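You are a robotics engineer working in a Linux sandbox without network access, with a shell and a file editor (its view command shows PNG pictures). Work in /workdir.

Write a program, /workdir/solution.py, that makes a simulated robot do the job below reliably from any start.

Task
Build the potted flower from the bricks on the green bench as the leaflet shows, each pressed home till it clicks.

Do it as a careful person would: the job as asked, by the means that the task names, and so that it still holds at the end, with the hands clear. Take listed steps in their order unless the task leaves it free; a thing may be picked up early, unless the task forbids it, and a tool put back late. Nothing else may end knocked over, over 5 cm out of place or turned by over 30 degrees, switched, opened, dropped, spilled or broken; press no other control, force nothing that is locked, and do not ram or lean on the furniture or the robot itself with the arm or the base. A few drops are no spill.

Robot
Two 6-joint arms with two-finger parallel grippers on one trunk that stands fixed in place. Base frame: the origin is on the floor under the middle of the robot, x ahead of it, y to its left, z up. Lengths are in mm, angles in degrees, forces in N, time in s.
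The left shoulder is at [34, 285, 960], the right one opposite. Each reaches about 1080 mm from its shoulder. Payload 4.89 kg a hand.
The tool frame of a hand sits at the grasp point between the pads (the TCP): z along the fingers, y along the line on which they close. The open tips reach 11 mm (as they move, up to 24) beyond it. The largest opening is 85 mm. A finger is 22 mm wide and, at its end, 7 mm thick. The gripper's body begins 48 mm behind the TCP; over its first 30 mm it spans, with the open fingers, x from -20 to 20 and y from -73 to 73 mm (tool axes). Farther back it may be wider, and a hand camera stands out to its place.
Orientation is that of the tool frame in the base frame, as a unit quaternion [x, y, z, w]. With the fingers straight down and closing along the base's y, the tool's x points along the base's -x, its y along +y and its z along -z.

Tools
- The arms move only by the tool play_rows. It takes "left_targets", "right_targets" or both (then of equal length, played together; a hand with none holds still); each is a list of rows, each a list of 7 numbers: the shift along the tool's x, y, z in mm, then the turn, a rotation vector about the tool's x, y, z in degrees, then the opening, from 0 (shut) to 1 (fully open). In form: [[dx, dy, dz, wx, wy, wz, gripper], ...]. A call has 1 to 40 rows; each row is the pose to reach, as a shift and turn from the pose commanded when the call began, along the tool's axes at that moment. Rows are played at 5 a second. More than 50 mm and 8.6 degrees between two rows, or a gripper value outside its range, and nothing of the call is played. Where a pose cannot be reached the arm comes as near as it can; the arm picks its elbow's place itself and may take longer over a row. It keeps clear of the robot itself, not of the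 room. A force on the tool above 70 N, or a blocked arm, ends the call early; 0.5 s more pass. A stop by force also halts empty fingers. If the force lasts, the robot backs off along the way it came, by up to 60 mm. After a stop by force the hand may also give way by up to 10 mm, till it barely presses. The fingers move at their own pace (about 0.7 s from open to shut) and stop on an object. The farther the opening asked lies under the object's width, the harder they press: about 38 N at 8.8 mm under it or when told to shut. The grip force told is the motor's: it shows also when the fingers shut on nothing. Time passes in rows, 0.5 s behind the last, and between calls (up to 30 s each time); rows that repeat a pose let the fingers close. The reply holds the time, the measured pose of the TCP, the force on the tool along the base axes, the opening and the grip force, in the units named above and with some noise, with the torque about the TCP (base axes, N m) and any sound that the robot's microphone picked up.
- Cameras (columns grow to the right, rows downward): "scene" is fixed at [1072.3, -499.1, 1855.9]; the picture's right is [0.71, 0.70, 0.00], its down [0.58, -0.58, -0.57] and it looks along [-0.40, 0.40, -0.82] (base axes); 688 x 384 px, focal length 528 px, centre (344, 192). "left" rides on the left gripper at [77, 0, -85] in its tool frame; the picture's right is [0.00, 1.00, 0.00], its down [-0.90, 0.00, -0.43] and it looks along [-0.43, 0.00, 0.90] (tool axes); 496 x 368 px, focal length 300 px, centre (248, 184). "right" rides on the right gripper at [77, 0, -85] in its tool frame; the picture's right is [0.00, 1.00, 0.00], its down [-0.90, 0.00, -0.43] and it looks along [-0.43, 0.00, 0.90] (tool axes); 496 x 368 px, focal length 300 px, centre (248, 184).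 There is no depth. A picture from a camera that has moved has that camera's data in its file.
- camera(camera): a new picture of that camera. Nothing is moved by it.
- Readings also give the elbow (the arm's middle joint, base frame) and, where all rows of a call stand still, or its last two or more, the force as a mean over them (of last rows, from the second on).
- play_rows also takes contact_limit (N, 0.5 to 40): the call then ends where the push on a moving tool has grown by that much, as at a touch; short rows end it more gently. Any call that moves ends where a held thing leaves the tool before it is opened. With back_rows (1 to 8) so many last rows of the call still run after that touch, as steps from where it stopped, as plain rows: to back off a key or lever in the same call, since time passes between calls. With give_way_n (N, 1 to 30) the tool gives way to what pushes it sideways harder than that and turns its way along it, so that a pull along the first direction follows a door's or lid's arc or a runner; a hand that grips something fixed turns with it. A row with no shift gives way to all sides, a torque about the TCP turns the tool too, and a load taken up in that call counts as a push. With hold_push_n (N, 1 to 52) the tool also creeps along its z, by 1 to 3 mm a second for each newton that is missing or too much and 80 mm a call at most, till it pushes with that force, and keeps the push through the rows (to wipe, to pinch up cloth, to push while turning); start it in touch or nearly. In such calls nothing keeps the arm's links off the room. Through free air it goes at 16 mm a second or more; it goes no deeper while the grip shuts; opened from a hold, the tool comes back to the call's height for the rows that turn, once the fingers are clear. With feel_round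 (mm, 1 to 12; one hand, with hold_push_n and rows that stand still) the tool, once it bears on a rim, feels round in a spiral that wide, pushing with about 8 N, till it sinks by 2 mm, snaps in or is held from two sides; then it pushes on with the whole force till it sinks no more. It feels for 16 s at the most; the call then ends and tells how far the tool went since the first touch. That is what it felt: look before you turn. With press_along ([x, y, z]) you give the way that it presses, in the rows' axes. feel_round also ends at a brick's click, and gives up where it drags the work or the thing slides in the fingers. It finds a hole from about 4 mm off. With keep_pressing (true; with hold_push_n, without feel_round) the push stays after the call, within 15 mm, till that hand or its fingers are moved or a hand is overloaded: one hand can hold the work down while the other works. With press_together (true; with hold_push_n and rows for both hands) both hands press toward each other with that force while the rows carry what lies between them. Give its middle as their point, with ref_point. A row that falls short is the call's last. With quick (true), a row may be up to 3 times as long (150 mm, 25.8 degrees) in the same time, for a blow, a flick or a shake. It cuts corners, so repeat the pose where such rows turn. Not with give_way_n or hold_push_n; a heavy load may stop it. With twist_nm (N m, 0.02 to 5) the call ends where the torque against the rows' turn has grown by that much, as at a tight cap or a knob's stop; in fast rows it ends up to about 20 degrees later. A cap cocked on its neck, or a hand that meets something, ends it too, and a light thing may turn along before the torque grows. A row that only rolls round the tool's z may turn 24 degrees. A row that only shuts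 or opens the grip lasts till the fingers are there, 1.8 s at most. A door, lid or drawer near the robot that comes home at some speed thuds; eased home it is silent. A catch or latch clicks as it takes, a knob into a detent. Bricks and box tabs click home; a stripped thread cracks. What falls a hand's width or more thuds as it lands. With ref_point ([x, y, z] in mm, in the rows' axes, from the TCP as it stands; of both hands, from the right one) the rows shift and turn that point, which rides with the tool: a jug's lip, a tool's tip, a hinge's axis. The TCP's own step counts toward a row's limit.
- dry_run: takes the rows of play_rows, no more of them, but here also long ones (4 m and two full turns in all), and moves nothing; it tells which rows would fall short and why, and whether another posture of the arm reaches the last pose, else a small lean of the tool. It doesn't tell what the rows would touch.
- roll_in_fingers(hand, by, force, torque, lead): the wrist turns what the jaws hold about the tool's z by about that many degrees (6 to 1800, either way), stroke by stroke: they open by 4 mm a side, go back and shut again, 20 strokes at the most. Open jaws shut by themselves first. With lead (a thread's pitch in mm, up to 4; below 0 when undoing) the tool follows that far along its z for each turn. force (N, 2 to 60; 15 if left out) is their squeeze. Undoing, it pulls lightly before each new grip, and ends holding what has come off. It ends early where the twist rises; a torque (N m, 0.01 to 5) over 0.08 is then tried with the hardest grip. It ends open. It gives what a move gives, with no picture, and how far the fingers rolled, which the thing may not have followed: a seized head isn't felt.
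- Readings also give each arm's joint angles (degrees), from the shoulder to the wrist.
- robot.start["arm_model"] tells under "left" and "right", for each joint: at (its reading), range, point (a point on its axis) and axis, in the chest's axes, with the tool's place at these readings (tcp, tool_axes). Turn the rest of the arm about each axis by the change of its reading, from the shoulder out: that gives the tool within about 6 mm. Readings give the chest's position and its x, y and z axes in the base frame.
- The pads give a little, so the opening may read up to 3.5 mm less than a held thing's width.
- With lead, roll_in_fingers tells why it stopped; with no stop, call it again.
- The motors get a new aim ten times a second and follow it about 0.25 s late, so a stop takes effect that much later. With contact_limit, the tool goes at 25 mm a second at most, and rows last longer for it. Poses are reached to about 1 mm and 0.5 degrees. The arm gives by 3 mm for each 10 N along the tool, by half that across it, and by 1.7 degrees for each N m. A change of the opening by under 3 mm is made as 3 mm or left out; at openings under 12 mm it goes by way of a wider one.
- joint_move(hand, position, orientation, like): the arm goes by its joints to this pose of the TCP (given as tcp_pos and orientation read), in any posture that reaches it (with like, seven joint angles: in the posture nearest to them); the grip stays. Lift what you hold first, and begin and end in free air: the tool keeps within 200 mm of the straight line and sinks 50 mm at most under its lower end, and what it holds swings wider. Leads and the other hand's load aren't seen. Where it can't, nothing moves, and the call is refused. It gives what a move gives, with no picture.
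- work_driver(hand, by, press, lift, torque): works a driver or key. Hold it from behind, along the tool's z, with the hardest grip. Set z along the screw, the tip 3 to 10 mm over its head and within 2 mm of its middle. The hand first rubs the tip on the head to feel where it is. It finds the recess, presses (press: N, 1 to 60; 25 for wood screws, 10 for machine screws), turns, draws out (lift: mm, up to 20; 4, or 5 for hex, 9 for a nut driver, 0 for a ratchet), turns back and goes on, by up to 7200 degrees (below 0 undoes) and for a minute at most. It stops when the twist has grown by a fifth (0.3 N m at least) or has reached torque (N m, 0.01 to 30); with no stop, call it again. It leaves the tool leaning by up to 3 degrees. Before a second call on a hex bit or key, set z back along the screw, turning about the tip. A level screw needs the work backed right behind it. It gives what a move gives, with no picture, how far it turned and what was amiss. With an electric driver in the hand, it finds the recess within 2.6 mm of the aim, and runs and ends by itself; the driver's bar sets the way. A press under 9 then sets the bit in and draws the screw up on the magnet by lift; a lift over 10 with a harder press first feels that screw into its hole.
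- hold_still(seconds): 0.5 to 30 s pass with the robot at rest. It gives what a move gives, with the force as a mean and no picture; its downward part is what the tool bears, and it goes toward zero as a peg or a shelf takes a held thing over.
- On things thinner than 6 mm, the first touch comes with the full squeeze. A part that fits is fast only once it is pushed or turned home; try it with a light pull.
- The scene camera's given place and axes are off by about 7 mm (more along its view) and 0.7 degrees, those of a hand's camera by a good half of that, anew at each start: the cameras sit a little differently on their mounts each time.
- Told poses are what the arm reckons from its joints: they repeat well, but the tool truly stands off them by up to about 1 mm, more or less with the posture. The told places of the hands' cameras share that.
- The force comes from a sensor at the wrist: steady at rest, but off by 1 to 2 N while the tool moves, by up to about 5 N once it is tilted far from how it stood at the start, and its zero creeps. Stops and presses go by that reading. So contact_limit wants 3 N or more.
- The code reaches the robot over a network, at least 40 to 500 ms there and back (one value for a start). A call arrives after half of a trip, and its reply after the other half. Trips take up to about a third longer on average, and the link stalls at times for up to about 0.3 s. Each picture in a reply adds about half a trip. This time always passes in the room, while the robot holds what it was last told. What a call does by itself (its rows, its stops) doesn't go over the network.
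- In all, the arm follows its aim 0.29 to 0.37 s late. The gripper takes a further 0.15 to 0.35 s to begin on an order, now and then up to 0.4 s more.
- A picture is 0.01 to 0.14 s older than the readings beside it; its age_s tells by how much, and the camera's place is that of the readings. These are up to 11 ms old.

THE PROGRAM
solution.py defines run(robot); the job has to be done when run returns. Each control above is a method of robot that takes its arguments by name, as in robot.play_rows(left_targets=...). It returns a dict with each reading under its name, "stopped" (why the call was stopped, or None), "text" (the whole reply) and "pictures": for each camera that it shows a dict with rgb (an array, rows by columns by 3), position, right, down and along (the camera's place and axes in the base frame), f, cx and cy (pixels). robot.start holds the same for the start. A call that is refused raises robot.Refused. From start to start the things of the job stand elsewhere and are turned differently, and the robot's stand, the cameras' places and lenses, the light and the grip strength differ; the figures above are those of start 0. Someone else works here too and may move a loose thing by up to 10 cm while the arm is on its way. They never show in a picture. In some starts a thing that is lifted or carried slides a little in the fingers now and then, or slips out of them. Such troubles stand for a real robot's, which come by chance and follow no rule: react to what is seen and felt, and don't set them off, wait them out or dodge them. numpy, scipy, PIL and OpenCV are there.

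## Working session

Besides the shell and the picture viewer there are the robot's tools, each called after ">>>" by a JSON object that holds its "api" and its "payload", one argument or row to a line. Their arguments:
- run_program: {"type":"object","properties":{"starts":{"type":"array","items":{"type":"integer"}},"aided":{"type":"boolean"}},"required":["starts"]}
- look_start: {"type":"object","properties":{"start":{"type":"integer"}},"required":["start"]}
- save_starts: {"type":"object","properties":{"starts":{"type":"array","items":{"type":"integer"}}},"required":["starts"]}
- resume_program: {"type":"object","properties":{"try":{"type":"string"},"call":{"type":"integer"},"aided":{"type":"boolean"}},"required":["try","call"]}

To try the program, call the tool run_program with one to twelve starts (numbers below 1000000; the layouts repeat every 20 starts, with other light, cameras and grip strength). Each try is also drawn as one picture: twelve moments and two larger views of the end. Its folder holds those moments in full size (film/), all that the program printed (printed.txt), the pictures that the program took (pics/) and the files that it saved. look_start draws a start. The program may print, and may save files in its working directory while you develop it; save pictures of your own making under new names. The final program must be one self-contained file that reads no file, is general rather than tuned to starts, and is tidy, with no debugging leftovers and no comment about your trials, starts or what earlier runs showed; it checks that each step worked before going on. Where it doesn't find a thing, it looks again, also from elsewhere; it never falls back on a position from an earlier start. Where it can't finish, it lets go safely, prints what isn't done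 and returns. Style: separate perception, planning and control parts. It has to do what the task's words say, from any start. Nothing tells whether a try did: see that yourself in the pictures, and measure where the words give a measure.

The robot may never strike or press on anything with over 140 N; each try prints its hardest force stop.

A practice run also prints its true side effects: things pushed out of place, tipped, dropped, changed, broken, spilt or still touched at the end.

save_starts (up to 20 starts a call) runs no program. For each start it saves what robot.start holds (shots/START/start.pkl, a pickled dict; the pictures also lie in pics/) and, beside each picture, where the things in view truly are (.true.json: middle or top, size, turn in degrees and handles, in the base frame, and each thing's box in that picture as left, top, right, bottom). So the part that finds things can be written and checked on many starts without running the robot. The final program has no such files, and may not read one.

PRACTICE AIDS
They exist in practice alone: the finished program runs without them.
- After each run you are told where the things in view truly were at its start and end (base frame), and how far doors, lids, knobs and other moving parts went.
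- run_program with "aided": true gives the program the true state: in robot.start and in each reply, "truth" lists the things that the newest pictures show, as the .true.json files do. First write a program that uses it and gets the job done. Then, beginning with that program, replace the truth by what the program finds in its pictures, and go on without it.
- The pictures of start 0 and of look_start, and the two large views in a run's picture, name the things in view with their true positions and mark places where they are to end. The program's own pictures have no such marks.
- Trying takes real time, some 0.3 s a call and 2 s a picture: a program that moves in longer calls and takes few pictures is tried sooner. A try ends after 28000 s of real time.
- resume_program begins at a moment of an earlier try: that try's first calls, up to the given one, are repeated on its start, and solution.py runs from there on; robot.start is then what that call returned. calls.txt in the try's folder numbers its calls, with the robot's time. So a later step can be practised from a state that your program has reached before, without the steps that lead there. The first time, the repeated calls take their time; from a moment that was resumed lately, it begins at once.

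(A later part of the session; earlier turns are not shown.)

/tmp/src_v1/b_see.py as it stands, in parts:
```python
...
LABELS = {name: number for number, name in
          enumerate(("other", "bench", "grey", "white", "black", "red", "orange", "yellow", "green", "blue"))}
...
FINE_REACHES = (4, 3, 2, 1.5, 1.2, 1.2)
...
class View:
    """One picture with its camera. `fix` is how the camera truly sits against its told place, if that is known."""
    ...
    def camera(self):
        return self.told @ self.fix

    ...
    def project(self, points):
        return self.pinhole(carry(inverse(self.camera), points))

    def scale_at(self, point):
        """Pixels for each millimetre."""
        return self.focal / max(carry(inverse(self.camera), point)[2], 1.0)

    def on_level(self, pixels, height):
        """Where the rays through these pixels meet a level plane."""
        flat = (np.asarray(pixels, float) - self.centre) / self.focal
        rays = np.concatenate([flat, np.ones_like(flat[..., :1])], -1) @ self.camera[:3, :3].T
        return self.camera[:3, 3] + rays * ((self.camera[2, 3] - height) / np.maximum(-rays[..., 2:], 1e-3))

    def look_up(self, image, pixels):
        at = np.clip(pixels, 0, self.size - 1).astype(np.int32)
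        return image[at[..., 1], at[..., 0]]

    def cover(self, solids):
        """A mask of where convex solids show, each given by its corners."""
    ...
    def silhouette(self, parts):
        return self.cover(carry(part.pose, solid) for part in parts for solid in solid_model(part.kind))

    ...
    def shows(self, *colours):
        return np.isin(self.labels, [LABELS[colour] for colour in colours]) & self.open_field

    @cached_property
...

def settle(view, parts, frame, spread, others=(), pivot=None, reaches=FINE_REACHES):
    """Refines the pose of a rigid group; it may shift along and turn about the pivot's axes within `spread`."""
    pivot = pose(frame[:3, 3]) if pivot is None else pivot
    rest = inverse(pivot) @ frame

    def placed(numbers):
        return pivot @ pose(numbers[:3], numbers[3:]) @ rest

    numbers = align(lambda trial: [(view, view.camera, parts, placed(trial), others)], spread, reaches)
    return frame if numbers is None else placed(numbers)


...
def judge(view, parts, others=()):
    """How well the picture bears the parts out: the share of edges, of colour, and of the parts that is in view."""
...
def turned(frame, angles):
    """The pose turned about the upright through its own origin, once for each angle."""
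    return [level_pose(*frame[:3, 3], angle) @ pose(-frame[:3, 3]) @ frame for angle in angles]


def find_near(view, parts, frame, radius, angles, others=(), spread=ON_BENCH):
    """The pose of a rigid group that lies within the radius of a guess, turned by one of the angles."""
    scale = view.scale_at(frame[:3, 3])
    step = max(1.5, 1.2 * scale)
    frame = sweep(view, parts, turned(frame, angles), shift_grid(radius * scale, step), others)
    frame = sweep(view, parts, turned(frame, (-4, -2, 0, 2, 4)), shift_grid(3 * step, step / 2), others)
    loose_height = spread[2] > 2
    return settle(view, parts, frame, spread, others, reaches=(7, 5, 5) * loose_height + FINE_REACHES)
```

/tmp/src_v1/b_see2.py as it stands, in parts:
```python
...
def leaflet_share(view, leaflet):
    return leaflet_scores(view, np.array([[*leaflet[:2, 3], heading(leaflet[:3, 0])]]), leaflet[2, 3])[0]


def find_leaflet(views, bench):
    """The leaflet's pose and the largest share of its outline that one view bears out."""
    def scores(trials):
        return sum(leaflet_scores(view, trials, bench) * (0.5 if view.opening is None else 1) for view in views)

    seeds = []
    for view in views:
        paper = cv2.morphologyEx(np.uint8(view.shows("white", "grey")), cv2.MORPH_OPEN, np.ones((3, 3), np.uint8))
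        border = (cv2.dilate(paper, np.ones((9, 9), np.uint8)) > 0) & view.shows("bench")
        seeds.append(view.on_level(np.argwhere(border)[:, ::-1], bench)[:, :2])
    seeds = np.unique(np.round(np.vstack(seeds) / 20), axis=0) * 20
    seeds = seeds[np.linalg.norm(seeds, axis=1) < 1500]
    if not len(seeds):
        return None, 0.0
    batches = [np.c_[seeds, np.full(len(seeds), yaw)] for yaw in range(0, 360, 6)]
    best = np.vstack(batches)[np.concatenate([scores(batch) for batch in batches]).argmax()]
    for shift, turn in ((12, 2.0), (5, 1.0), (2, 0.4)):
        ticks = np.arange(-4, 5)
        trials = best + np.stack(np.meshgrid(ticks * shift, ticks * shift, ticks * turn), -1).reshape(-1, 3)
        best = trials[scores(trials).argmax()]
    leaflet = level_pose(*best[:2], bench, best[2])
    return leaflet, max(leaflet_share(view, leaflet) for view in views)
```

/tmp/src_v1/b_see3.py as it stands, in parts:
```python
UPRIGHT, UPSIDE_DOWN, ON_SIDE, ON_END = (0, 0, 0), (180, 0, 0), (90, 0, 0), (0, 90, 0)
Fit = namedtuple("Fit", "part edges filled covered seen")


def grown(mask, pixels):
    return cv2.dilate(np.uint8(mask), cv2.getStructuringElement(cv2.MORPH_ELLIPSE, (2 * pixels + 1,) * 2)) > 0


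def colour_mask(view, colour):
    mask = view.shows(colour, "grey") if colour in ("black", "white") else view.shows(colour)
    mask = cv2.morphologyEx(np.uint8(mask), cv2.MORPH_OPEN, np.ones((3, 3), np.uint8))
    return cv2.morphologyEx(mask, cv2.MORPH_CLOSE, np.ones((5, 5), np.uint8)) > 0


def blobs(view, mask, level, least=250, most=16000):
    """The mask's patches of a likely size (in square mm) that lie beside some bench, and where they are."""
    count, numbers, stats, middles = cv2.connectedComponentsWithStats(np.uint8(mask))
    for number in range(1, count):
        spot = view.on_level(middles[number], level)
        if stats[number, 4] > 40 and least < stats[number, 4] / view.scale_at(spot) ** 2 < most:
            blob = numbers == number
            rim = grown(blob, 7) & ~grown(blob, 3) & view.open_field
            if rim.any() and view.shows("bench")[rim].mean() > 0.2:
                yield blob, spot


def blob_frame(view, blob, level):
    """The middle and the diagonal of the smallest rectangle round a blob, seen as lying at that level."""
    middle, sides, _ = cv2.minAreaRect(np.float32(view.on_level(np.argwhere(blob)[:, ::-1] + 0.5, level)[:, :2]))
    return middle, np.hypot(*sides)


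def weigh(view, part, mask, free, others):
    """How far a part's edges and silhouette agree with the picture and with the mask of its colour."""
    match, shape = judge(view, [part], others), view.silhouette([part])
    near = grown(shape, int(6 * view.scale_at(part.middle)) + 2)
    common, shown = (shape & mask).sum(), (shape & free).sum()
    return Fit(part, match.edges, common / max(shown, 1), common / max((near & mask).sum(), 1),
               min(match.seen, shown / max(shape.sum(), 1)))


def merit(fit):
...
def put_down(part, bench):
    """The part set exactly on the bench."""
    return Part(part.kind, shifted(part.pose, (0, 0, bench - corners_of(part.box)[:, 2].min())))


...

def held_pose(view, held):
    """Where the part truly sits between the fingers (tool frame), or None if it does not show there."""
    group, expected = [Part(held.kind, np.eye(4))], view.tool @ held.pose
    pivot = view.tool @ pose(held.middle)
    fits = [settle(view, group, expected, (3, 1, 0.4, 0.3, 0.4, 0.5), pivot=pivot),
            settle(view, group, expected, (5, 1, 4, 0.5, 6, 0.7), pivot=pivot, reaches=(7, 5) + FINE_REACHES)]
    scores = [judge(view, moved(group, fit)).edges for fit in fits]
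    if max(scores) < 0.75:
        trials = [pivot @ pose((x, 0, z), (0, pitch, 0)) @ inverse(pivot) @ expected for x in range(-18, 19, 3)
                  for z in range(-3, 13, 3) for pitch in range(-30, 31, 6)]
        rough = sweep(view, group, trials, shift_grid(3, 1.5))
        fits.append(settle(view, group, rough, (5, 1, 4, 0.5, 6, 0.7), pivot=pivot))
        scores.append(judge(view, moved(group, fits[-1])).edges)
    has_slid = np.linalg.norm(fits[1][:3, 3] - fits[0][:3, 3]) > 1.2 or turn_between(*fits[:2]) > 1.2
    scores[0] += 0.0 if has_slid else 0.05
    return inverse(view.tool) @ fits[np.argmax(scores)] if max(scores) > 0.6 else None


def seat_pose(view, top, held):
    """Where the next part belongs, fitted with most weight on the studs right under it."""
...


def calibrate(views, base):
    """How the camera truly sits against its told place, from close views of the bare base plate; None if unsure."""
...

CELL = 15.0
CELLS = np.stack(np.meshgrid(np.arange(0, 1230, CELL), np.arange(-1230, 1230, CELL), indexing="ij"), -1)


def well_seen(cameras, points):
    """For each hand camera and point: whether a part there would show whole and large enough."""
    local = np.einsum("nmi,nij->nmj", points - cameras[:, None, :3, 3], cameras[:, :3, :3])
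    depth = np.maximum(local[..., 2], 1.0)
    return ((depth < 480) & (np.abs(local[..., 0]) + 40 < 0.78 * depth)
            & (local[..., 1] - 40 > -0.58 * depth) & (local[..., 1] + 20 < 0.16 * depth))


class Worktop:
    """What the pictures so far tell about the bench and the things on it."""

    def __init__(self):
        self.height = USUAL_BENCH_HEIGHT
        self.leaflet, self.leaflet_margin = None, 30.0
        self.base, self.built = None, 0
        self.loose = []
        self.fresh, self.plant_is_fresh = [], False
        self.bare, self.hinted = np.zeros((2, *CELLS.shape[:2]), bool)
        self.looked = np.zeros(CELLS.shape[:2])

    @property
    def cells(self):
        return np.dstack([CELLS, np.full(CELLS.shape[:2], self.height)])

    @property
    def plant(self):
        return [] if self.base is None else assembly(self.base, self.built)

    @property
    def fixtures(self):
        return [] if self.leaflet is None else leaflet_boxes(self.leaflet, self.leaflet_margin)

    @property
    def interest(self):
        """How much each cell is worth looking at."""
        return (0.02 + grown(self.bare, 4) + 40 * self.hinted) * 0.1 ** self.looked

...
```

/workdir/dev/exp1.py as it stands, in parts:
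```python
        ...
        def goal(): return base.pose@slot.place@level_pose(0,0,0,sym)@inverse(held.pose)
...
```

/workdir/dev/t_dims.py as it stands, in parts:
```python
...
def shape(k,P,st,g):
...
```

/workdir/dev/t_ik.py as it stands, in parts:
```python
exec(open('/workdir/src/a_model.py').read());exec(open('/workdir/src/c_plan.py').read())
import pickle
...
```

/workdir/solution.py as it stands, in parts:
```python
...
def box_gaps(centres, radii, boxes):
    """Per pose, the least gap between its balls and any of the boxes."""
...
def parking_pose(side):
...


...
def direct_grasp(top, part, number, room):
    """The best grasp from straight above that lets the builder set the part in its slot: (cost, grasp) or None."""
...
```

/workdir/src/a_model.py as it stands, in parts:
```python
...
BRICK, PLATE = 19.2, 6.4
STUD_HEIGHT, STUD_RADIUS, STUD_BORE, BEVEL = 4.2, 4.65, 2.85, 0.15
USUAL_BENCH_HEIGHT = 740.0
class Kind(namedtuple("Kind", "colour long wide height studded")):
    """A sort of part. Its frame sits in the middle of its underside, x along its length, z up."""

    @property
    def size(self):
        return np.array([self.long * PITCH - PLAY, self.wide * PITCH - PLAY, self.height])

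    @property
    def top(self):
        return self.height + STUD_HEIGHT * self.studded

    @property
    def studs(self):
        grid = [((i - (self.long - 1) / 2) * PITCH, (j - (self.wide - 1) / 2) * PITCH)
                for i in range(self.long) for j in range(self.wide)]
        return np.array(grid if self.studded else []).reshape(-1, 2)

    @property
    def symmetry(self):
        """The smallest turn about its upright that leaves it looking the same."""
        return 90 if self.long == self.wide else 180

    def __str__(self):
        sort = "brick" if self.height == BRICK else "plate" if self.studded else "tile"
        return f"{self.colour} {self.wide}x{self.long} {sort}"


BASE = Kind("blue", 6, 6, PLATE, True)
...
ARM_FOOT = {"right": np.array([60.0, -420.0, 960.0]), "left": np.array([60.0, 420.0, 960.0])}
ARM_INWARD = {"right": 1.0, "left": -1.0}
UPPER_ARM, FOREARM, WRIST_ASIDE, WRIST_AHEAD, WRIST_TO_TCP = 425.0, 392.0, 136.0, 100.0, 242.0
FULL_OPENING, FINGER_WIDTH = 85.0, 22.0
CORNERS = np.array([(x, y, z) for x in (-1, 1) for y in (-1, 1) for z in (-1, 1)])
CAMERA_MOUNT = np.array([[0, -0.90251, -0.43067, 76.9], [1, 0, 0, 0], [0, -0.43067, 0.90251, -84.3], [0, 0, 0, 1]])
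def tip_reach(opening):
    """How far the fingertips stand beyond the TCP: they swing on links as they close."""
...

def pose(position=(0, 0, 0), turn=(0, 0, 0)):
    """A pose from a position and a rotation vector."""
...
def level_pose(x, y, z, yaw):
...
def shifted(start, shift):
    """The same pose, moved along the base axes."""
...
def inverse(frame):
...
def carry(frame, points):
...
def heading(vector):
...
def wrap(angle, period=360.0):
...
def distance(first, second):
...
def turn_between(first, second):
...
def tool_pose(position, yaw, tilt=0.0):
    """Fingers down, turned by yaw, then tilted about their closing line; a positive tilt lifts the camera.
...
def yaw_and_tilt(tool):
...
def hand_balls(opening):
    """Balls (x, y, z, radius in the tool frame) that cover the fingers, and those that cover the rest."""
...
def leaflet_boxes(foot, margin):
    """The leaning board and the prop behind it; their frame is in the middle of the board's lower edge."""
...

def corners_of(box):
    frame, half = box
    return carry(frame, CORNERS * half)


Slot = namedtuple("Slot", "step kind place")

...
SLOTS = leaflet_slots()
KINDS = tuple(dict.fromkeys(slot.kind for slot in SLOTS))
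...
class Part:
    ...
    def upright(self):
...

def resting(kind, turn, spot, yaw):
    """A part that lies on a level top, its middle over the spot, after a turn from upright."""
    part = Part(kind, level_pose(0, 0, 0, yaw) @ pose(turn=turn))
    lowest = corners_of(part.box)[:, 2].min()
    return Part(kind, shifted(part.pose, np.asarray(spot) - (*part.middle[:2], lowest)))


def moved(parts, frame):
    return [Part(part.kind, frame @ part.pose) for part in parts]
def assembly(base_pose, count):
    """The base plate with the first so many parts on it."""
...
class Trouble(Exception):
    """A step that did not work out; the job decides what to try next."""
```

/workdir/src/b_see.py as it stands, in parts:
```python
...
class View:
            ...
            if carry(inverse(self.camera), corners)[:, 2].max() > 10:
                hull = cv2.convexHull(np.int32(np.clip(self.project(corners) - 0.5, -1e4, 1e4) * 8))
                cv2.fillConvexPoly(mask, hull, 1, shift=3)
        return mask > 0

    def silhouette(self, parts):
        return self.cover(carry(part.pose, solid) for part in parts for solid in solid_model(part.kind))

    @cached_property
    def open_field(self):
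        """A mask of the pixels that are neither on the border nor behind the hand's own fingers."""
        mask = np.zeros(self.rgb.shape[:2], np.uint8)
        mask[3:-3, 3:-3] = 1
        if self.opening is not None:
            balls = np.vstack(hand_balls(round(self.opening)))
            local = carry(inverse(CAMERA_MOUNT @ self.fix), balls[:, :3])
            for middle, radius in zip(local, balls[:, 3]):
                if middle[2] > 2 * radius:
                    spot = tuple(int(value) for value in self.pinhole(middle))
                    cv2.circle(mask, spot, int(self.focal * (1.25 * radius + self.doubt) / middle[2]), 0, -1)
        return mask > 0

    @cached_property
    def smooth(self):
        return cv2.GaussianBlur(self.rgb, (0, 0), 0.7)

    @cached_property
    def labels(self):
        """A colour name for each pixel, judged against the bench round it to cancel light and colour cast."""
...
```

```bash
cd /workdir; python3 - <<'EOF'
p='/workdir/src/a_model.py'; s=open(p).read()
s=s.replace('''def corners_of(box):
''','''def stand_boxes(side):
    """What a hand may meet of the robot itself: the beam, the post on it, and the other arm when it is parked."""
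    return [(pose((0, 0, 905)), np.array([140, 560, 65])), (pose((0, 0, 1050)), np.array([70, 70, 450])),
            (pose((50, 440 * ARM_INWARD[side], 1200)), np.array([200, 170, 260]))]


def corners_of(box):
''')
s=s.replace('''    @property
    def box(self):
        """Its bounds with the studs, as (pose of the middle, half sizes)."""
        half = np.append(self.kind.size[:2], self.kind.top) / 2
        return self.pose @ pose((0, 0, half[2])), half
''','''    @cached_property
    def box(self):
        """Its bounds with the studs, as (pose of the middle, half sizes)."""
        half = np.append(self.kind.size[:2], self.kind.top) / 2
        return self.pose @ pose((0, 0, half[2])), half

    @property
    def lowest(self):
        return corners_of(self.box)[:, 2].min()

    def stands_on(self, height):
        return self.upright and abs(self.pose[2, 3] - height) < 2.5
''')
s=s.replace('''def resting(kind, turn, spot, yaw):
    """A part that lies on a level top, its middle over the spot, after a turn from upright."""
    part = Part(kind, level_pose(0, 0, 0, yaw) @ pose(turn=turn))
    lowest = corners_of(part.box)[:, 2].min()
    return Part(kind, shifted(part.pose, np.asarray(spot) - (*part.middle[:2], lowest)))


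''','''def put_down(part, height):
    """The part raised or lowered till it lies on a level top."""
    return Part(part.kind, shifted(part.pose, (0, 0, height - part.lowest)))


''')
open(p,'w').write(s)
EOF
cat > src/c_plan.py <<'EOF'


# ======================================================================================================
# Planning
# ======================================================================================================

ROW_SHIFT, ROW_TURN = 40.0, 7.5
ROLL_LIMIT, ROLL_SPARE = 173.0, 6.0
AMPLE_GAP, TRAVEL_MARGIN, ARM_MARGIN, TIP_CLEARANCE, OPENING_SPARE = 30.0, 8.0, 4.0, 0.8, 12.0
LOOK_HEIGHT, LIFT, ABOVE_LEAFLET = 55.0, 30.0, 340.0
BUILDER, EASY_REACH = "right", (420.0, 880.0)
TILT_RANGE = (-48.0, 72.0)
PARKING = {"right": tool_pose((280, -560, 1250), -30), "left": tool_pose((317, 727, 1320), 70)}

Arm = namedtuple("Arm", "reached azimuth centres radii")


def arm_azimuth(side, wrists):
    """The heading of the arm's plane with the wrist at these places."""
    way = wrists - ARM_FOOT[side]
    spread = np.maximum(np.hypot(way[:, 0], way[:, 1]), WRIST_ASIDE + 1)
    return heading(way) - ARM_INWARD[side] * np.degrees(np.arcsin(WRIST_ASIDE / spread))


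def arm_links(side, tools, roll_spare=ROLL_SPARE):
    """For a stack of tool poses: whether the arm reaches them, its heading, and balls that cover its links."""
    foot, approach = ARM_FOOT[side], tools[:, :3, 2]
    wrist = tools[:, :3, 3] - WRIST_TO_TCP * approach - foot
    azimuth = np.radians(arm_azimuth(side, wrist + foot))
    out = np.stack([np.cos(azimuth), np.sin(azimuth), 0 * azimuth], 1)
    across = np.stack([-np.sin(azimuth), np.cos(azimuth), 0 * azimuth], 1)
    ahead = np.cross(approach, across)
    ahead /= np.maximum(np.linalg.norm(ahead, axis=1, keepdims=True), 1e-6)
    aside = ARM_INWARD[side] * across
    knuckle = wrist - WRIST_AHEAD * ahead
    forearm_end = knuckle - WRIST_ASIDE * aside
    span = np.linalg.norm(forearm_end, axis=1)
    rise = np.arctan2(forearm_end[:, 2], np.sum(forearm_end * out, 1))
    rise += np.arccos(np.clip((UPPER_ARM ** 2 + span ** 2 - FOREARM ** 2) / (2 * UPPER_ARM * span), -1, 1))
    elbow = UPPER_ARM * (out * np.cos(rise)[:, None] + np.outer(np.sin(rise), (0, 0, 1)))
    roll = np.degrees(np.arctan2(np.sum(tools[:, :3, 1] * ahead, 1), np.sum(tools[:, :3, 1] * across, 1)))
    reached = ((span < UPPER_ARM + FOREARM - 3) & (span > 150) & (np.abs(roll) < ROLL_LIMIT - roll_spare)
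               & (np.abs(np.sum(approach * across, 1)) < 0.93))
    links = ((0.6 * elbow + 138 * aside, elbow + 138 * aside, 56, 4), (elbow, elbow + 160 * aside, 60, 4),
             (elbow, forearm_end, 46, 12), (forearm_end - 15 * aside, knuckle, 46, 5),
             (knuckle - 15 * ahead, wrist, 45, 4), (wrist - 20 * approach, wrist + 125 * approach, 42, 6))
    centres = [a[:, None] + (b - a)[:, None] * np.linspace(0, 1, count)[:, None] for a, b, _, count in links]
    radii = np.concatenate([np.full(count, float(radius)) for _, _, radius, count in links])
    return Arm(reached, np.degrees(azimuth), np.concatenate(centres, 1) + foot, radii)


def part_balls(held):
    """Balls in the tool frame that cover a held part."""
    half = held.kind.size[:2] / 2 - 3
    grid = [(x, y, z) for x in np.linspace(-1, 1, 2 * held.kind.long + 1) * half[0]
            for y in np.linspace(-1, 1, 3) * half[1] for z in (3.0, held.kind.top - 3)]
    return np.c_[carry(held.pose, grid), np.full(len(grid), 3.0)]


def place_balls(tools, balls):
    return balls[:, :3] @ tools[:, :3, :3].transpose(0, 2, 1) + tools[:, None, :3, 3]


def glide(side, start, goal, shift=ROW_SHIFT, turn=ROW_TURN):
    """Poses on the straight way from start to goal, one for each row, turning the way the wrist allows."""
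    ends = np.stack([start, goal])
    azimuths = arm_azimuth(side, ends[:, :3, 3] - WRIST_TO_TCP * ends[:, :3, 2])
    angles = np.array([yaw_and_tilt(start), yaw_and_tilt(goal)])
    angles[:, 0] = azimuths + wrap(angles[:, 0] - azimuths)
    way, swing = goal[:3, 3] - start[:3, 3], angles[1] - angles[0]
    count = max(1, int(np.ceil(max(np.linalg.norm(way) / shift, np.linalg.norm(swing) / turn))))
    while True:
        shares = np.concatenate([[0], (np.arange(count) + 0.5) / count if count > 1 else [], [1]])
        places = start[:3, 3] + np.outer(shares, way)
        sway = arm_azimuth(side, places)
        sway -= sway[0] + shares * (sway[-1] - sway[0])
        yaws, tilts = angles[0, 0] + shares * swing[0] + sway, angles[0, 1] + shares * swing[1]
        if np.hypot(np.diff(yaws), np.diff(tilts)).max() <= turn + 0.3:
            return [*tool_pose(places, yaws, tilts)[1:-1], goal]
        count += 1


class Room:
    """What an arm has to keep clear of: its stand, the bench, the leaflet, the plant and the loose parts but one."""

    def __init__(self, top, side=BUILDER, without=None, built=None):
        plant = top.plant if built is None else assembly(top.base, built)
        self.side, self.bench = side, top.height
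        self.boxes = stand_boxes(side) + top.fixtures + [part.box for part in plant + top.loose if part is not without]

    def gaps(self, tools, opening, held=None, roll_spare=ROLL_SPARE):
        """Per tool pose: the gap left by the fingers and what they hold, and that of the rest of the arm."""
        tools = np.asarray(tools)
        arm = arm_links(self.side, tools, roll_spare)
        fingers, body = hand_balls(round(opening))
        if held is not None:
            fingers = np.vstack([fingers, part_balls(held)])
        centres = np.concatenate([arm.centres, place_balls(tools, body)], 1)
        radii = np.concatenate([arm.radii, body[:, 3]])
        arm_gap = np.minimum(box_gaps(centres, radii, self.boxes, AMPLE_GAP),
                             (centres[..., 2] - radii).min(1) - self.bench)
        finger_gap = box_gaps(place_balls(tools, fingers), fingers[:, 3], self.boxes, AMPLE_GAP)
        return finger_gap, np.where(arm.reached, arm_gap, -np.inf)

    def gap(self, tools, opening, held=None, roll_spare=ROLL_SPARE):
        return np.minimum(*self.gaps(tools, opening, held, roll_spare))

    def gap_from_above(self, tools, opening, held=None, roll_spare=ROLL_SPARE):
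        """Per tool pose: the least gap on the last stretch of the way down to it."""
        stack = np.concatenate([shifted(np.asarray(tools), (0, 0, height)) for height in (0, 20, LOOK_HEIGHT)])
        fingers, arm = self.gaps(stack, opening, held, roll_spare)
        return np.minimum(fingers, arm - ARM_MARGIN).reshape(3, -1).min(0)

    def route(self, start, goal, opening, held=None):
        """The lowest clear way from start to goal as a list of row poses, or None."""
        ends = self.gap([start, goal], opening, held, 0)
        if ends[1] < 0:
            return None
        needed = min(TRAVEL_MARGIN, max(ends.min(), -AMPLE_GAP) - 0.5)
        low, high = sorted([start[2, 3], goal[2, 3]])
        lowest = self.bench + ABOVE_LEAFLET if high > self.bench + 1.4 * ABOVE_LEAFLET else low
        for height in lowest + np.array([0, 15, 30, 50, 75, 105, 140, 180, 230, 290, 350]):
            for pull in (0.0, 0.1, 0.25):
                over = [shifted(end, np.append(pull * (ARM_FOOT[self.side] - end[:3, 3])[:2], height - end[2, 3]))
                        for end in (start, goal) if end[2, 3] < height - 1]
                legs = list(zip([start, *over], [*over, goal]))
                fine = [tool for leg in legs for tool in glide(self.side, *leg, 15.0)]
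                if self.gap(fine, opening, held, 0).min() >= needed:
                    return [tool for leg in legs for tool in glide(self.side, *leg)]
        return None


def facing_yaw(side, spots):
    """The tool's yaw that has the camera on the near side and the wrist in the middle of its range."""
    return heading(np.asarray(spots) - ARM_FOOT[side])


def effort(start, tools):
    """A rough measure of how long the way to each pose takes."""
    return np.linalg.norm(tools[:, :3, 3] - start[:3, 3], axis=1) / 2500 + (1 - tools[:, :3, 0] @ start[:3, 0]) / 8


def vantages(top, start, visited, lowest):
    """Poses of the builder's hand over the bench, best first by how much of interest its camera would newly see."""
    places = top.cells[::5, ::5][(grown(top.bare, 5) | (np.linalg.norm(CELLS - (550, -50), axis=2) < 250))[::5, ::5]]
    places = np.vstack([places + (0, 0, max(height, lowest)) for height in (190, 280)])
    tools = np.vstack([tool_pose(places, facing_yaw(BUILDER, places) + yaw) for yaw in (-90, -30, 30, 90, 160)])
    tools = tools[arm_links(BUILDER, tools).reached]
    for earlier in visited:
        far = np.linalg.norm(tools[:, :3, 3] - earlier[:3, 3], axis=1) > 120
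        tools = tools[far | (tools[:, :3, 0] @ earlier[:3, 0] < 0.7)]
    interest = top.interest.ravel()
    chosen = np.argsort(-interest)[:1500]
    points = np.float32(top.cells.reshape(-1, 3)[chosen])
    gains = np.concatenate([well_seen(np.float32(batch @ CAMERA_MOUNT), points) @ interest[chosen]
                            for batch in np.array_split(tools, 10)])
    return tools[np.argsort(-gains / (1 + effort(start, tools)))[:200]]


def close_ups(spot, start, eyes):
    """Poses of the builder's hand that show a spot from near by, best first: from another side than the eyes."""
    sight = carry(CAMERA_MOUNT, np.outer((190, 260, 340), (0, -0.17, 1)))
    yaws, tilts, depths = (grid.ravel() for grid in np.meshgrid(np.arange(0, 360, 20), (-25, 0, 20, 45), range(3)))
    tools = tool_pose((0, 0, 0), yaws, tilts)
    tools[:, :3, 3] = spot - np.einsum("nij,nj->ni", tools[:, :3, :3], sight[depths])
    lines = (tools @ CAMERA_MOUNT)[:, :3, 3] - spot
    lines /= np.linalg.norm(lines, axis=1, keepdims=True)
    sameness = np.max([lines @ (eye - spot) / np.linalg.norm(eye - spot) for eye in eyes] + [0 * tilts + 0.55], 0)
    return tools[np.argsort(effort(start, tools) + 0.15 * depths + np.abs(tilts) / 300 + 2 * sameness)]


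def calibration_poses(top):
    """Close views of the base plate that differ in turn, height, offset and tilt."""
    middle = top.base[:3, 3]
    for yaw, ahead, aside, height, tilt in ((-100, 40, 25, 100, 0), (-45, 0, 0, 65, 0), (-20, 75, -55, 160, 0),
                                            (0, 15, 0, 90, 20), (45, 20, 0, 70, 0), (90, 50, -20, 95, 0),
                                            (145, 10, 0, 75, 0)):
        frame = level_pose(*middle, facing_yaw(BUILDER, middle) + yaw)
        yield tool_pose(carry(frame, (ahead, aside, height)), heading(frame[:3, 0]), tilt)


Style = namedtuple("Style", "tilt skew slide lift", defaults=(0, 0, 0, 0))
Grasp = namedtuple("Grasp", "side part style tool width breadth opening")


def grips(part, bench, style=Style()):
    """Tool poses that have the part between the fingers by two opposite walls, with its width and its breadth there.

    The tool may tilt about the closing line, stand askew to the walls, slide along them and hold them higher up.
    """
    corners, floor = corners_of(part.box), bench + TIP_CLEARANCE + FINGER_WIDTH / 2 * abs(np.sin(np.radians(style.tilt)))
    low, high = corners[:, 2].min(), corners[:, 2].max()
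    tip_height = max(floor, (low + high) / 2 - 5.2, high - 28) + style.lift
    for line, width, length in zip(part.pose[:3, :2].T, part.kind.size[:2], part.kind.size[1::-1]):
        if abs(line[2]) < 0.5 and width < FULL_OPENING - 12 and abs(style.slide) < length / 2 - 10:
            for side in (line, -line):
                tool = tool_pose((0, 0, 0), heading(side) - 90 + style.skew, style.tilt)
                tip = part.middle + 3 * tool[:3, 2] + style.slide * np.cross(side, (0, 0, 1))
                tool[:3, 3] = (*tip[:2], tip_height) - tip_reach(width) * tool[:3, 2]
                yield tool, width, np.ptp(corners @ tool[:3, 1])


def grasps(room, part, styles):
    """The grasps in these styles that the arm can make, each with the gap that it leaves."""
    spare = OPENING_SPARE if room.side == BUILDER else 2 * OPENING_SPARE
    found = [Grasp(room.side, part, style, tool, width, breadth, min(FULL_OPENING, 2 * np.ceil((breadth + spare) / 2)))
             for style in styles for tool, width, breadth in grips(part, room.bench, style)]
    options = []
    for opening in {grasp.opening for grasp in found}:
        group = [grasp for grasp in found if grasp.opening == opening and grasp.breadth < opening - 6]
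        if group:
            options += zip(group, room.gap_from_above([grasp.tool for grasp in group], opening))
    return [(grasp, gap) for grasp, gap in options if gap > 0.5]


def regrasp(top, grasp):
    """The same grasp on the part as the newest picture shows it, or None if it is no longer about there."""
    for part in top.fresh:
        if part.kind == grasp.part.kind and part.pose[:3, 2] @ grasp.part.pose[:3, 2] > 0.95:
            for tool, width, breadth in grips(part, top.height, grasp.style):
                if (width == grasp.width and distance(tool, grasp.tool) < 12 and turn_between(tool, grasp.tool) < 12
                        and Room(top, grasp.side, part).gap_from_above([tool], grasp.opening, None, 0)[0] > -0.5):
                    return grasp._replace(part=part, tool=tool, breadth=breadth)
    return None


def as_held(grasp):
    """The part in the tool frame."""
    return Part(grasp.part.kind, inverse(grasp.tool) @ grasp.part.pose)


def discredit(grasp, failed):
    """A cost for being like one of the grasps that have failed."""
    return 4 * sum(distance(grasp.tool, tool) < 15 and turn_between(grasp.tool, tool) < 8 for tool in failed)


def seatings(top, number, held, width):
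    """The turns of a held part in its slot at which the fingers and the arm stay clear, with tool pose and gap."""
    slot, room = SLOTS[number], Room(top, built=number)
    turns = [level_pose(0, 0, 0, angle) for angle in range(0, 360, slot.kind.symmetry)]
    tools = top.base @ slot.place @ np.array(turns) @ inverse(held.pose)
    fingers, _ = room.gaps(tools, width + 1)
    _, arm = room.gaps(np.vstack([tools, shifted(tools, (0, 0, LOOK_HEIGHT))]), width + OPENING_SPARE)
    return [(turn, tool, gap) for turn, tool, finger_gap, gap in zip(turns, tools, fingers, arm.reshape(2, -1).min(0))
            if finger_gap > -0.5 and gap > ARM_MARGIN]


def is_held_square(held):
    """Whether the part sits so in the fingers that a push along them goes straight through its middle."""
    return -held.pose[2, 2] > np.cos(np.radians(4)) and abs(held.middle[0]) < 6


def neighbour_clearance(top):
    """A small level shift away from a part of the same layer that is already in place."""
    slot, before = SLOTS[top.built], SLOTS[top.built - 1]
    away = top.base[:3, :3] @ slot.place[:3, 3] * (1, 1, 0)
    return 1.5 * away / np.linalg.norm(away) if before.step == slot.step else np.zeros(3)


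def awkwardness(tool, gap):
    """Small where the wrist is near the middle of its range and the arm has room."""
    return abs(wrap(yaw_and_tilt(tool)[0] - facing_yaw(BUILDER, tool[:3, 3]))) / 60 + max(0, 25 - gap) / 5


def direct_grasps(top, part, number, room):
    """The grasps from straight above that let the builder set the part in a slot, as (cost, grasp)."""
    if part.stands_on(top.height):
        for grasp, gap in grasps(room, part, [Style()]):
            ways = seatings(top, number, as_held(grasp), grasp.width)
            if ways:
                yield (min(awkwardness(*way[1:]) for way in ways) + awkwardness(grasp.tool, AMPLE_GAP)
                       + max(0, 6 - gap) + (grasp.width > 40), grasp)


def is_handy(top, part, without):
    """Whether the builder can take the part from straight above, even when the plant has grown up to its slot."""
    numbers = [number for number in range(top.built, len(SLOTS)) if SLOTS[number].kind == part.kind]
    return all(any(direct_grasps(top, part, number, Room(top, BUILDER, without, number))) for number in numbers[-1:])


def orient_base(top):
    """Of the two ways that the leaves can point on the square base plate, picks the one with more room to work."""
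    def cost(base):
        top.base, total = base, 0.0
        for number, slot in enumerate(SLOTS):
            total += min((awkwardness(tool, gap) for grip, width, _ in grips(Part(slot.kind, np.eye(4)), 0.0)
                          for _, tool, gap in seatings(top, number, Part(slot.kind, inverse(grip)), width)),
                         default=100)
        return total

    top.base = min(turned(top.base, (0, 90)), key=cost)


def free_spots(top, radius, near, without=None):
    """Places with bare bench all round, the nearest first."""
    bench = top.bare.copy()
    for part in top.loose + top.plant[:1]:
        bench |= np.linalg.norm(CELLS - part.middle[:2], axis=2) < part.kind.size[0] / 2 + 2 * CELL
    inland = cv2.distanceTransform(np.uint8(np.pad(bench, 1)), cv2.DIST_L2, 5)[1:-1, 1:-1] * CELL
    spots = top.cells[inland > radius + 2 * CELL]
    spots = spots[box_gaps(spots[:, None] + (0, 0, 5), radius, Room(top, BUILDER, without).boxes, 1.0) > 0]
    return spots[np.argsort(np.linalg.norm(spots - near, axis=1))]


def fingertip_height(tool, opening):
    """The height of the fingers' lowest corner."""
    return tool[2, 3] + tip_reach(opening) * tool[2, 2] - FINGER_WIDTH / 2 * abs(tool[2, 0])


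def landing(held, width, spot, yaw, tilt):
    """The tool pose that sets a held part down on the spot, as low as part and fingers allow."""
    tool = tool_pose((0, 0, 0), yaw, tilt)
    part = moved([held], tool)[0]
    return shifted(tool, spot - (*part.middle[:2], min(part.lowest, fingertip_height(tool, width))))


def landings(top, side, held, width, tilt, near, without=None):
    """Tool poses that set a held part down on free bench in the builder's easy reach, the nearest spots first."""
    room = Room(top, side, without)
    spots = free_spots(top, np.hypot(*held.kind.size[:2]) / 2 + 10, near, without)
    reach = np.linalg.norm((spots - ARM_FOOT[BUILDER])[:, :2], axis=1)
    spots = spots[(np.linalg.norm(spots - top.base[:3, 3], axis=1) > 150)
                  & (reach > EASY_REACH[0]) & (reach < EASY_REACH[1])]
    for spot in spots[:300:3]:
        tools = np.array([landing(held, width, spot, facing_yaw(side, spot) + yaw, tilt)
                          for yaw in (0, -45, 45, -90, 90, -135, 135, -160, 160)])
        yield from tools[room.gap_from_above(tools, width + OPENING_SPARE, held) > 6][:2]


def righting_tilts(held):
    """Tilts of the tool at which a held part would come down with its studs up or, from upside down, on the way."""
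    level = np.degrees(np.arctan2(held.pose[0, 2], -held.pose[2, 2]))
    short = (0, 90) if held.kind.height == BRICK else (0, 30, 55, 68)
    for rest in short:
        tilts = [tilt for tilt in wrap(level + np.array([-rest, rest])) if TILT_RANGE[0] < tilt < TILT_RANGE[1]]
        yield from ((tilt, rest) for tilt in dict.fromkeys(tilts))


Transfer = namedtuple("Transfer", "grasp landing")


def transfer_options(room, part, failed):
    """Grasps with the tilt at which to set the part down again, the most promising first."""
    stands = part.stands_on(room.bench)
    styles = [Style(tilt, skew, slide, lift) for tilt in (0, 15, 25, 35, 45, 55, 70, -15, -30, -45)
              for skew in ((0, -12, 12, -24, 24) if stands else (0,)) for slide in (0, -16, 16, -32, 32)
              for lift in ((0,) if stands else (0, 2, 5))]
    lean = np.degrees(np.arccos(np.clip(part.pose[2, 2], -1, 1)))
    options = [((abs(grasp.style.tilt) + abs(tilt)) / 30 + abs(grasp.style.skew) / 6 + abs(grasp.style.slide) / 8
                + grasp.style.lift / 2 + max(0, 10 - gap) / 2 + rest / 20 + 5 * abs(as_held(grasp).pose[1, 2])
                + discredit(grasp, failed), grasp, tilt)
               for grasp, gap in grasps(room, part, styles) for tilt, rest in righting_tilts(as_held(grasp))
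               if rest == 0 or rest < lean - 45 or part.lowest > room.bench + 2]
    return sorted(options, key=lambda option: option[0])


def plan_transfer(top, part, failed):
    """A grasp and a landing pose that bring a part within the builder's reach or nearer to upright, or None."""
    rooms = {side: Room(top, side, part) for side in ARM_FOOT}
    options = [(cost + 4 * (side != BUILDER), grasp, tilt) for side, room in rooms.items()
               for cost, grasp, tilt in transfer_options(room, part, failed)[:8]]
    for _, grasp, tilt in sorted(options, key=lambda option: option[0]):
        held, lifted = as_held(grasp), shifted(grasp.tool, (0, 0, LIFT))
        for tool in islice(landings(top, grasp.side, held, grasp.width, tilt, part.middle, part), 16):
            landed = put_down(moved([held], tool)[0], top.height)
            if ((not landed.upright or is_handy(top, landed, part))
                    and rooms[grasp.side].route(lifted, shifted(tool, (0, 0, LIFT)), grasp.width, held)):
                return Transfer(grasp, tool)
    return None
EOF
python3 - <<'EOF'
p='/workdir/src/a_model.py'; s=open(p).read()
s=s.replace('''Slot = namedtuple''','''def box_gaps(centres, radii, boxes, ample):
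    """For each row of balls: the least gap between them and any of the boxes, but no more than `ample`."""
    gaps, radii = np.full(centres.shape[:2], ample), np.broadcast_to(radii, centres.shape[:2])
    low, high = (centres - radii[..., None] - ample), (centres + radii[..., None] + ample)
    least, most = low.min((0, 1), initial=np.inf), high.max((0, 1), initial=-np.inf)
    for frame, half in boxes:
        middle, extent = frame[:3, 3], np.abs(frame[:3, :3]) @ half
        if (least < middle + extent).all() and (most > middle - extent).all():
            near = (low[..., 2] < middle[2] + extent[2]) & (low[..., 0] < middle[0] + extent[0])
            outside = np.abs((centres[near] - middle) @ frame[:3, :3]) - half
            apart = np.linalg.norm(np.maximum(outside, 0), axis=1) + np.minimum(outside.max(1), 0)
            gaps[near] = np.minimum(gaps[near], apart - radii[near])
    return gaps.min(1)


Slot = namedtuple''')
open(p,'w').write(s)
EOF
cat dev/t_plan.py dev/layouts.py
```

```text
exec(open('/workdir/dev/common.py').read())
from layouts import things
LF=json.load(open('/workdir/dev/leaf2.json'))
def world(s):
    top=Worktop();P=parts_of(things(s));top.base=[p for p in P if p.kind==BASE][0].pose;top.loose=[p for p in P if p.kind!=BASE]
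    l=LF[str(s)];top.leaflet=level_pose(l[0],l[1],740,l[2]);top.leaflet_margin=8
    top.note_bench(View(pickle.load(open(f'/workdir/shots/{s}/start.pkl','rb'))['pictures']['scene']))
    return top
if __name__=='__main__':
  for s in map(int,sys.argv[1:]) if sys.argv[1:] else range(20):
    top=world(s);t=time.time();orient_base(top);o=''
    for p in list(top.loose):
        if not is_handy(top,p,p):
            r=plan_transfer(top,p)
            if r is None: o+=f' [NONE {p.kind} {p.middle.round()}]';continue
            g,tool=r;q=moved([as_held(g)],tool)[0];room=Room(top,p)
            r1=room.route(g.side,parking_pose(g.side),shifted(g.tool,(0,0,55)),g.opening);r2=room.route(g.side,shifted(g.tool,(0,0,30)),shifted(tool,(0,0,30)),g.width,as_held(g))
            o+=f' [{p.kind} {p.middle[:2].round()} {g.side} {g.style} -> {q.middle[:2].round()} {r1 and len(r1)} {r2 and len(r2)}]';top.loose.remove(p);top.loose.append(q)
    cs=[]
    for n,sl in enumerate(SLOTS):
        op=[x for x in (direct_grasp(top,p,n,Room(top,p)) for p in top.loose if p.kind==sl.kind) if x]
        if op: c,g=min(op,key=lambda x:x[0]);top.loose.remove(g.part);cs.append(round(c))
        else: cs.append(None if any(p.kind==sl.kind for p in top.loose) else '-')
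        top.built+=1
    print(s,round(time.time()-t),o,cs,flush=True)
import json,numpy as np,pickle
def things(s):
    out=[]
    for c in ('scene','left','right'):
        for x in json.load(open(f'/workdir/shots/{s}/pics/000_{c}.true.json'))['things']:
            if not any(y['name']==x['name'] and y['centre']==x['centre'] for y in out): out.append(x)
    return out
def corners(t):
    a=np.radians(t['yaw']);R=np.array([[np.cos(a),-np.sin(a)],[np.sin(a),np.cos(a)]])
    return np.array(t['centre'][:2])+(np.array([[1,1],[-1,1],[-1,-1],[1,-1]])*np.array(t['size'][:2])/2)@R.T
def gap(a,b):
    A,B=corners(a),corners(b); best=1e9
    for P,Q in((A,B),(B,A)):
        for p in P:
            for i in range(4):
                u,v=Q[i],Q[(i+1)%4];t=np.clip((p-u)@(v-u)/((v-u)@(v-u)),0,1);best=min(best,np.linalg.norm(p-u-t*(v-u)))
    return best
if __name__=='__main__':
  for s in range(20):
    T=things(s);B=[t for t in T if 'leaf' not in t['name']];Lf=[t for t in T if 'leaf' in t['name']]
    P=np.array([t['centre'][:2] for t in B])
    dr=np.linalg.norm(P-[60,-420],axis=1);dl=np.linalg.norm(P-[60,420],axis=1)
    g=min(gap(a,b) for i,a in enumerate(B) for b in B[:i]); gb=min(gap(B[0],b) for b in B[1:])
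    print(s,len(B),'x',P[:,0].min(),P[:,0].max(),'y',P[:,1].min(),P[:,1].max(),'R',int(dr[0]),np.sort(dr)[[0,-3,-2,-1]].astype(int),'L',int(dl[0]),int(dl.min()),int(dl.max()),'worst',int(np.minimum(dr,dl).max()),'gap %.0f %.0f'%(g,gb),[(l['centre'],l['yaw'],round(min(gap(l,b) for b in B)),round(gap(l,B[0]))) for l in Lf],B[0]['foot_top_z'])
```

```bash
cd /workdir; python3 - <<'EOF'
p='/workdir/src/b_see.py'; s=open(p).read()
s=s.replace('''def settle(view, parts, frame, spread,''','''def settle(views, parts, frame, spread,''')
s=s.replace('''[(view, view.camera, parts, placed(trial), others)], spread, reaches)''','''[(view, view.camera, parts, placed(trial), others) for view in views],
                    spread, reaches)''')
s=s.replace("return settle(view, parts, frame, spread, others, reaches=","return settle([view], parts, frame, spread, others, reaches=")
s=s.replace('''        return np.isin(self.labels, [LABELS[colour] for colour in colours]) & self.open_field
''','''        return np.any([self.labels == LABELS[colour] for colour in colours], 0) & self.open_field
''')
open(p,'w').write(s)

p='/workdir/src/b_see3.py'; s=open(p).read()
a=s.index('def held_pose'); b=s.index('CELL = 15.0')
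mid=s[a:b].replace('settle(view,','settle([view],')
head='''

Fit = namedtuple("Fit", "part edges filled covered seen")


def grown(mask, pixels):
    return cv2.dilate(np.uint8(mask), cv2.getStructuringElement(cv2.MORPH_ELLIPSE, (2 * pixels + 1,) * 2)) > 0


def opened(mask, pixels):
    """The mask without its thin shreds."""
    return cv2.morphologyEx(np.uint8(mask), cv2.MORPH_OPEN, np.ones((pixels, pixels), np.uint8)) > 0


def closed(mask, pixels):
    """The mask without its small holes."""
    return cv2.morphologyEx(np.uint8(mask), cv2.MORPH_CLOSE, np.ones((pixels, pixels), np.uint8)) > 0


def colour_mask(view, colour):
    return closed(opened(view.shows(colour, "grey") if colour in ("black", "white") else view.shows(colour), 3), 5)


Blob = namedtuple("Blob", "mask middle inland")


def blobs(view, mask, ground, level, least=200, most=16000):
    """The mask's patches of a likely size (in square mm), each with the share of its rim that lies on the ground."""
    count, numbers, stats, middles = cv2.connectedComponentsWithStats(np.uint8(mask))
    for number in range(1, count):
        area = stats[number, cv2.CC_STAT_AREA]
        if area > 40 and least < area / view.scale_at(view.on_level(middles[number], level)) ** 2 < most:
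            patch = numbers == number
            rim = grown(patch, 7) & ~grown(patch, 3) & view.open_field
            if rim.any() and ground[rim].mean() > 0.2:
                yield Blob(patch, middles[number], ground[rim].mean())


def blob_frame(view, blob, level):
    """The middle and the diagonal of the smallest rectangle round a blob, seen as lying at that level."""
    middle, sides, _ = cv2.minAreaRect(np.float32(view.on_level(np.argwhere(blob)[:, ::-1] + 0.5, level)[:, :2]))
    return middle, np.hypot(*sides)


def weigh(view, part, mask, free, others):
    """How far a part's edges and silhouette agree with the picture and with the mask of its colour."""
    match, shape = judge(view, [part], others), view.silhouette([part])
    near = grown(shape, int(6 * view.scale_at(part.middle)) + 2)
    common, shown = (shape & mask).sum(), (shape & free).sum()
    return Fit(part, match.edges, common / max(shown, 1), common / max((near & mask).sum(), 1),
               min(match.seen, shown / max(shape.sum(), 1)))


def merit(fit):
    return 1.5 * fit.edges + fit.filled + fit.covered


def fit_blob(view, blob, free, kind, bench, others):
    """The best way for a part to stand upright on the bench in a blob."""
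    middle, diagonal = blob_frame(view, blob, bench + kind.height / 2)
    is_whole = not (grown(blob, 3) & ~free).any()
    radius = np.clip((diagonal - np.hypot(*kind.size[:2])) / 2, 7 if is_whole else kind.size[0] / 2, 50)
    frame = find_near(view, [Part(kind, np.eye(4))], level_pose(*middle, bench, 0), radius,
                      np.arange(0, kind.symmetry, 7.5), others, view.spread)
    return weigh(view, Part(kind, frame), blob, free, others)


def parts_in_blob(view, blob, free, colour, bench, others):
    """The upright parts that explain a blob."""
    found, kinds = [], [kind for kind in KINDS if kind.colour == colour]
    while blob.sum() > 60 and len(found) < 4:
        best = max((fit_blob(view, blob, free, kind, bench, others) for kind in kinds), key=merit)
        taken = grown(view.silhouette([best.part]), 2)
        could_be_longer = best.part.kind.long < max(kind.long for kind in kinds)
        if (best.seen < 0.7 or best.edges < 0.6 or best.filled < 0.65 or best.covered < 0.78 or merit(best) < 2.65
                or could_be_longer and free[grown(taken, 2)].mean() < 0.97):
            break
        found.append(put_down(best.part, bench))
        blob = opened(blob & ~taken, 5)
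    return found


class Outline:
    """What one view tells of a part that lies at an odd angle: the patch it must cover, and where it cannot be."""

    WAYS = np.stack([np.cos(np.arange(16) * np.pi / 8), np.sin(np.arange(16) * np.pi / 8)])

    def __init__(self, view, patch, allowed, spot):
        self.view, self.patch, self.scale = view, patch, view.scale_at(spot)
        pixels = np.argwhere(patch)[:, ::-1] + 0.5
        self.middle, self.extent = pixels.mean(0), (pixels @ self.WAYS).max(0)
        self.astray = cv2.distanceTransform(np.uint8(~allowed), cv2.DIST_L2, 3)

    def misfit(self, points):
        """For each set of corner points: the mean square (mm) of how far it strays and how far it falls short."""
        pixels = self.view.project(points)
        misses = (self.view.look_up(self.astray, pixels), self.extent - (pixels @ self.WAYS).max(1))
        return sum(np.mean(np.clip(miss / self.scale, 0, 12) ** 2, 1) for miss in misses)


def meeting_point(outlines, guess):
    """The point nearest to the rays through the middles of the outlines."""
    weight, pull = 0.002 * np.eye(3), 0.002 * guess
    for outline in outlines:
        eye = outline.view.camera[:3, 3]
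        ray = outline.view.on_level(outline.middle, guess[2]) - eye
        across = np.eye(3) - np.outer(ray, ray) / (ray @ ray)
        weight, pull = weight + across, pull + across @ eye
    return np.linalg.solve(weight, pull)


def poses_in_outlines(outlines, kind, spot, bench, others):
    """A few different poses in which a part would show in these outlines, found by a random search."""
    studs = CORNERS[1::2] * (*(kind.size[:2] / 2 - 4.6), kind.top) if kind.studded else np.zeros((0, 3))
    body = np.vstack([CORNERS, CORNERS[:4] * (0, 1, 1)]) + (0, 0, 1)
    shape = np.vstack([body * kind.size / 2, studs]) - (0, 0, kind.top / 2)
    solids = [(part.pose @ pose((0, 0, part.kind.height / 2)), part.kind.size / 2) for part in others
              if np.linalg.norm(part.middle - spot) < 110]
    dice = np.random.default_rng(0)

    def misfit(turns, middles):
        points = middles[:, None] + shape @ turns.transpose(0, 2, 1)
        inner = np.concatenate([points, (points + middles[:, None]) / 2], 1)
        sunk = np.minimum(box_gaps(inner, 0.0, solids, 0.0), points[..., 2].min(1) - bench)
        return sum(outline.misfit(points) for outline in outlines) + 0.3 * sunk ** 2

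    turns = Rotation.from_quat(dice.normal(size=(4000, 4))).as_matrix()
    middles = spot + dice.normal(0, 4, (len(turns), 3))
    kept = np.argsort(misfit(turns, middles))[:400:4]
    turns, middles, chains = turns[kept], middles[kept], np.arange(len(kept))
    for step in np.geomspace(1, 0.06, 30):
        change = step * dice.normal(size=(16, len(chains), 6)) * (np.arange(16) > 0)[:, None, None]
        turns = Rotation.from_rotvec(0.16 * change[..., :3].reshape(-1, 3)).as_matrix() @ np.tile(turns, (16, 1, 1))
        middles = (middles + 4 * change[..., 3:]).reshape(-1, 3)
        costs = misfit(turns, middles)
        kept = costs.reshape(16, -1).argmin(0) * len(chains) + chains
        turns, middles, costs = turns[kept], middles[kept], costs[kept]
    frames = []
    for turn, middle in zip(turns[np.argsort(costs)], middles[np.argsort(costs)]):
        frame = pose(middle)
        frame[:3, :3] = turn
        if all(turn_between(frame @ pose(turn=(0, 0, angle)), other) > 12
               for other in frames for angle in range(0, 360, kind.symmetry)):
            frames += [frame, frame @ pose(turn=(180, 0, 0))]
    return [frame @ pose((0, 0, -kind.top / 2)) for frame in frames[:8]]


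def levelled(part, bench):
    """The part laid flat on the bench, if it nearly lies so."""
    axis = np.abs(part.pose[2, :3]).argmax()
    up = part.pose[:3, axis] * np.sign(part.pose[2, axis])
    if up[2] < np.cos(np.radians(3)) or part.lowest > bench + 2.5:
        return part
    turn = pose(part.middle, np.degrees(np.cross(up, (0, 0, 1)))) @ pose(-part.middle)
    return put_down(Part(part.kind, turn @ part.pose), bench)


def locate(outlines, kinds, spot, bench, others):
    """The part, lying at any angle and height, that best explains the outlines of several views; or None."""
    views, fits = [outline.view for outline in outlines], []
    for kind in kinds:
        for frame in poses_in_outlines(outlines, kind, spot, bench, others):
            part = Part(kind, frame)
            part = Part(kind, settle(views, [Part(kind, np.eye(4))], frame, (4,) * 3 + (8,) * 3, others,
                                     pose(part.middle), (7, 5) + FINE_REACHES))
            matches = [judge(view, [part], others) for view in views]
            covered = [grown(outline.view.silhouette([part]), 2)[outline.patch].mean() for outline in outlines]
            if part.lowest > bench - 3 and not any(clash(part, other) for other in others):
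                fits.append(Fit(part, *np.mean(matches, 0)[:2], np.mean(covered), 1.0))
    best = max(fits, key=merit, default=None)
    if best is None or best.edges < 0.55 or best.filled < 0.6 or best.covered < 0.85:
        return None
    return levelled(best.part, bench)


'''
tail='''CELL = 15.0
CELLS = np.stack(np.meshgrid(np.arange(0, 1230, CELL), np.arange(-1230, 1230, CELL), indexing="ij"), -1)
Clue = namedtuple("Clue", "colour spot")


def cells_near(spot, radius):
    return np.linalg.norm(CELLS - spot[:2], axis=2) < radius


def well_seen(cameras, points):
    """For each hand camera and point: whether a part there would show whole and large enough."""
    local = (points - cameras[:, None, :3, 3]) @ cameras[:, :3, :3]
    depth = np.maximum(local[..., 2], 1.0)
    return ((depth < 480) & (np.abs(local[..., 0]) + 40 < 0.78 * depth)
            & (local[..., 1] - 40 > -0.58 * depth) & (local[..., 1] + 20 < 0.16 * depth))


class Worktop:
    """What the pictures so far tell about the bench and the things on it."""

    def __init__(self):
        self.height = USUAL_BENCH_HEIGHT
        self.leaflet, self.leaflet_margin = None, 30.0
        self.base, self.built = None, 0
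        self.loose, self.clues = [], []
        self.fresh, self.plant_is_fresh = [], False
        self.bare, self.cluttered, self.hinted = np.zeros((3, *CELLS.shape[:2]), bool)
        self.looked = np.zeros(CELLS.shape[:2])

    @property
    def cells(self):
        return np.dstack([CELLS, np.full(CELLS.shape[:2], self.height)])

    @property
    def plant(self):
        return [] if self.base is None else assembly(self.base, self.built)

    @property
    def fixtures(self):
        return [] if self.leaflet is None else leaflet_boxes(self.leaflet, self.leaflet_margin)

    @property
    def interest(self):
        """How much each cell is worth looking at."""
        return (0.02 + grown(self.bare, 4) + 40 * self.hinted) * 0.1 ** self.looked

    def missing(self, held=()):
        """The kinds of which fewer lie in sight than the rest of the flower needs."""
        needed, known = [slot.kind for slot in SLOTS[self.built:]], [part.kind for part in (*self.loose, *held)]
        return [kind for kind in KINDS if needed.count(kind) > known.count(kind)]

    def hint(self, spot, radius, afresh=True):
        near = cells_near(spot, radius)
        self.hinted |= near
        if afresh:
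            self.looked[near] = 0

    def add_clue(self, colour, spot):
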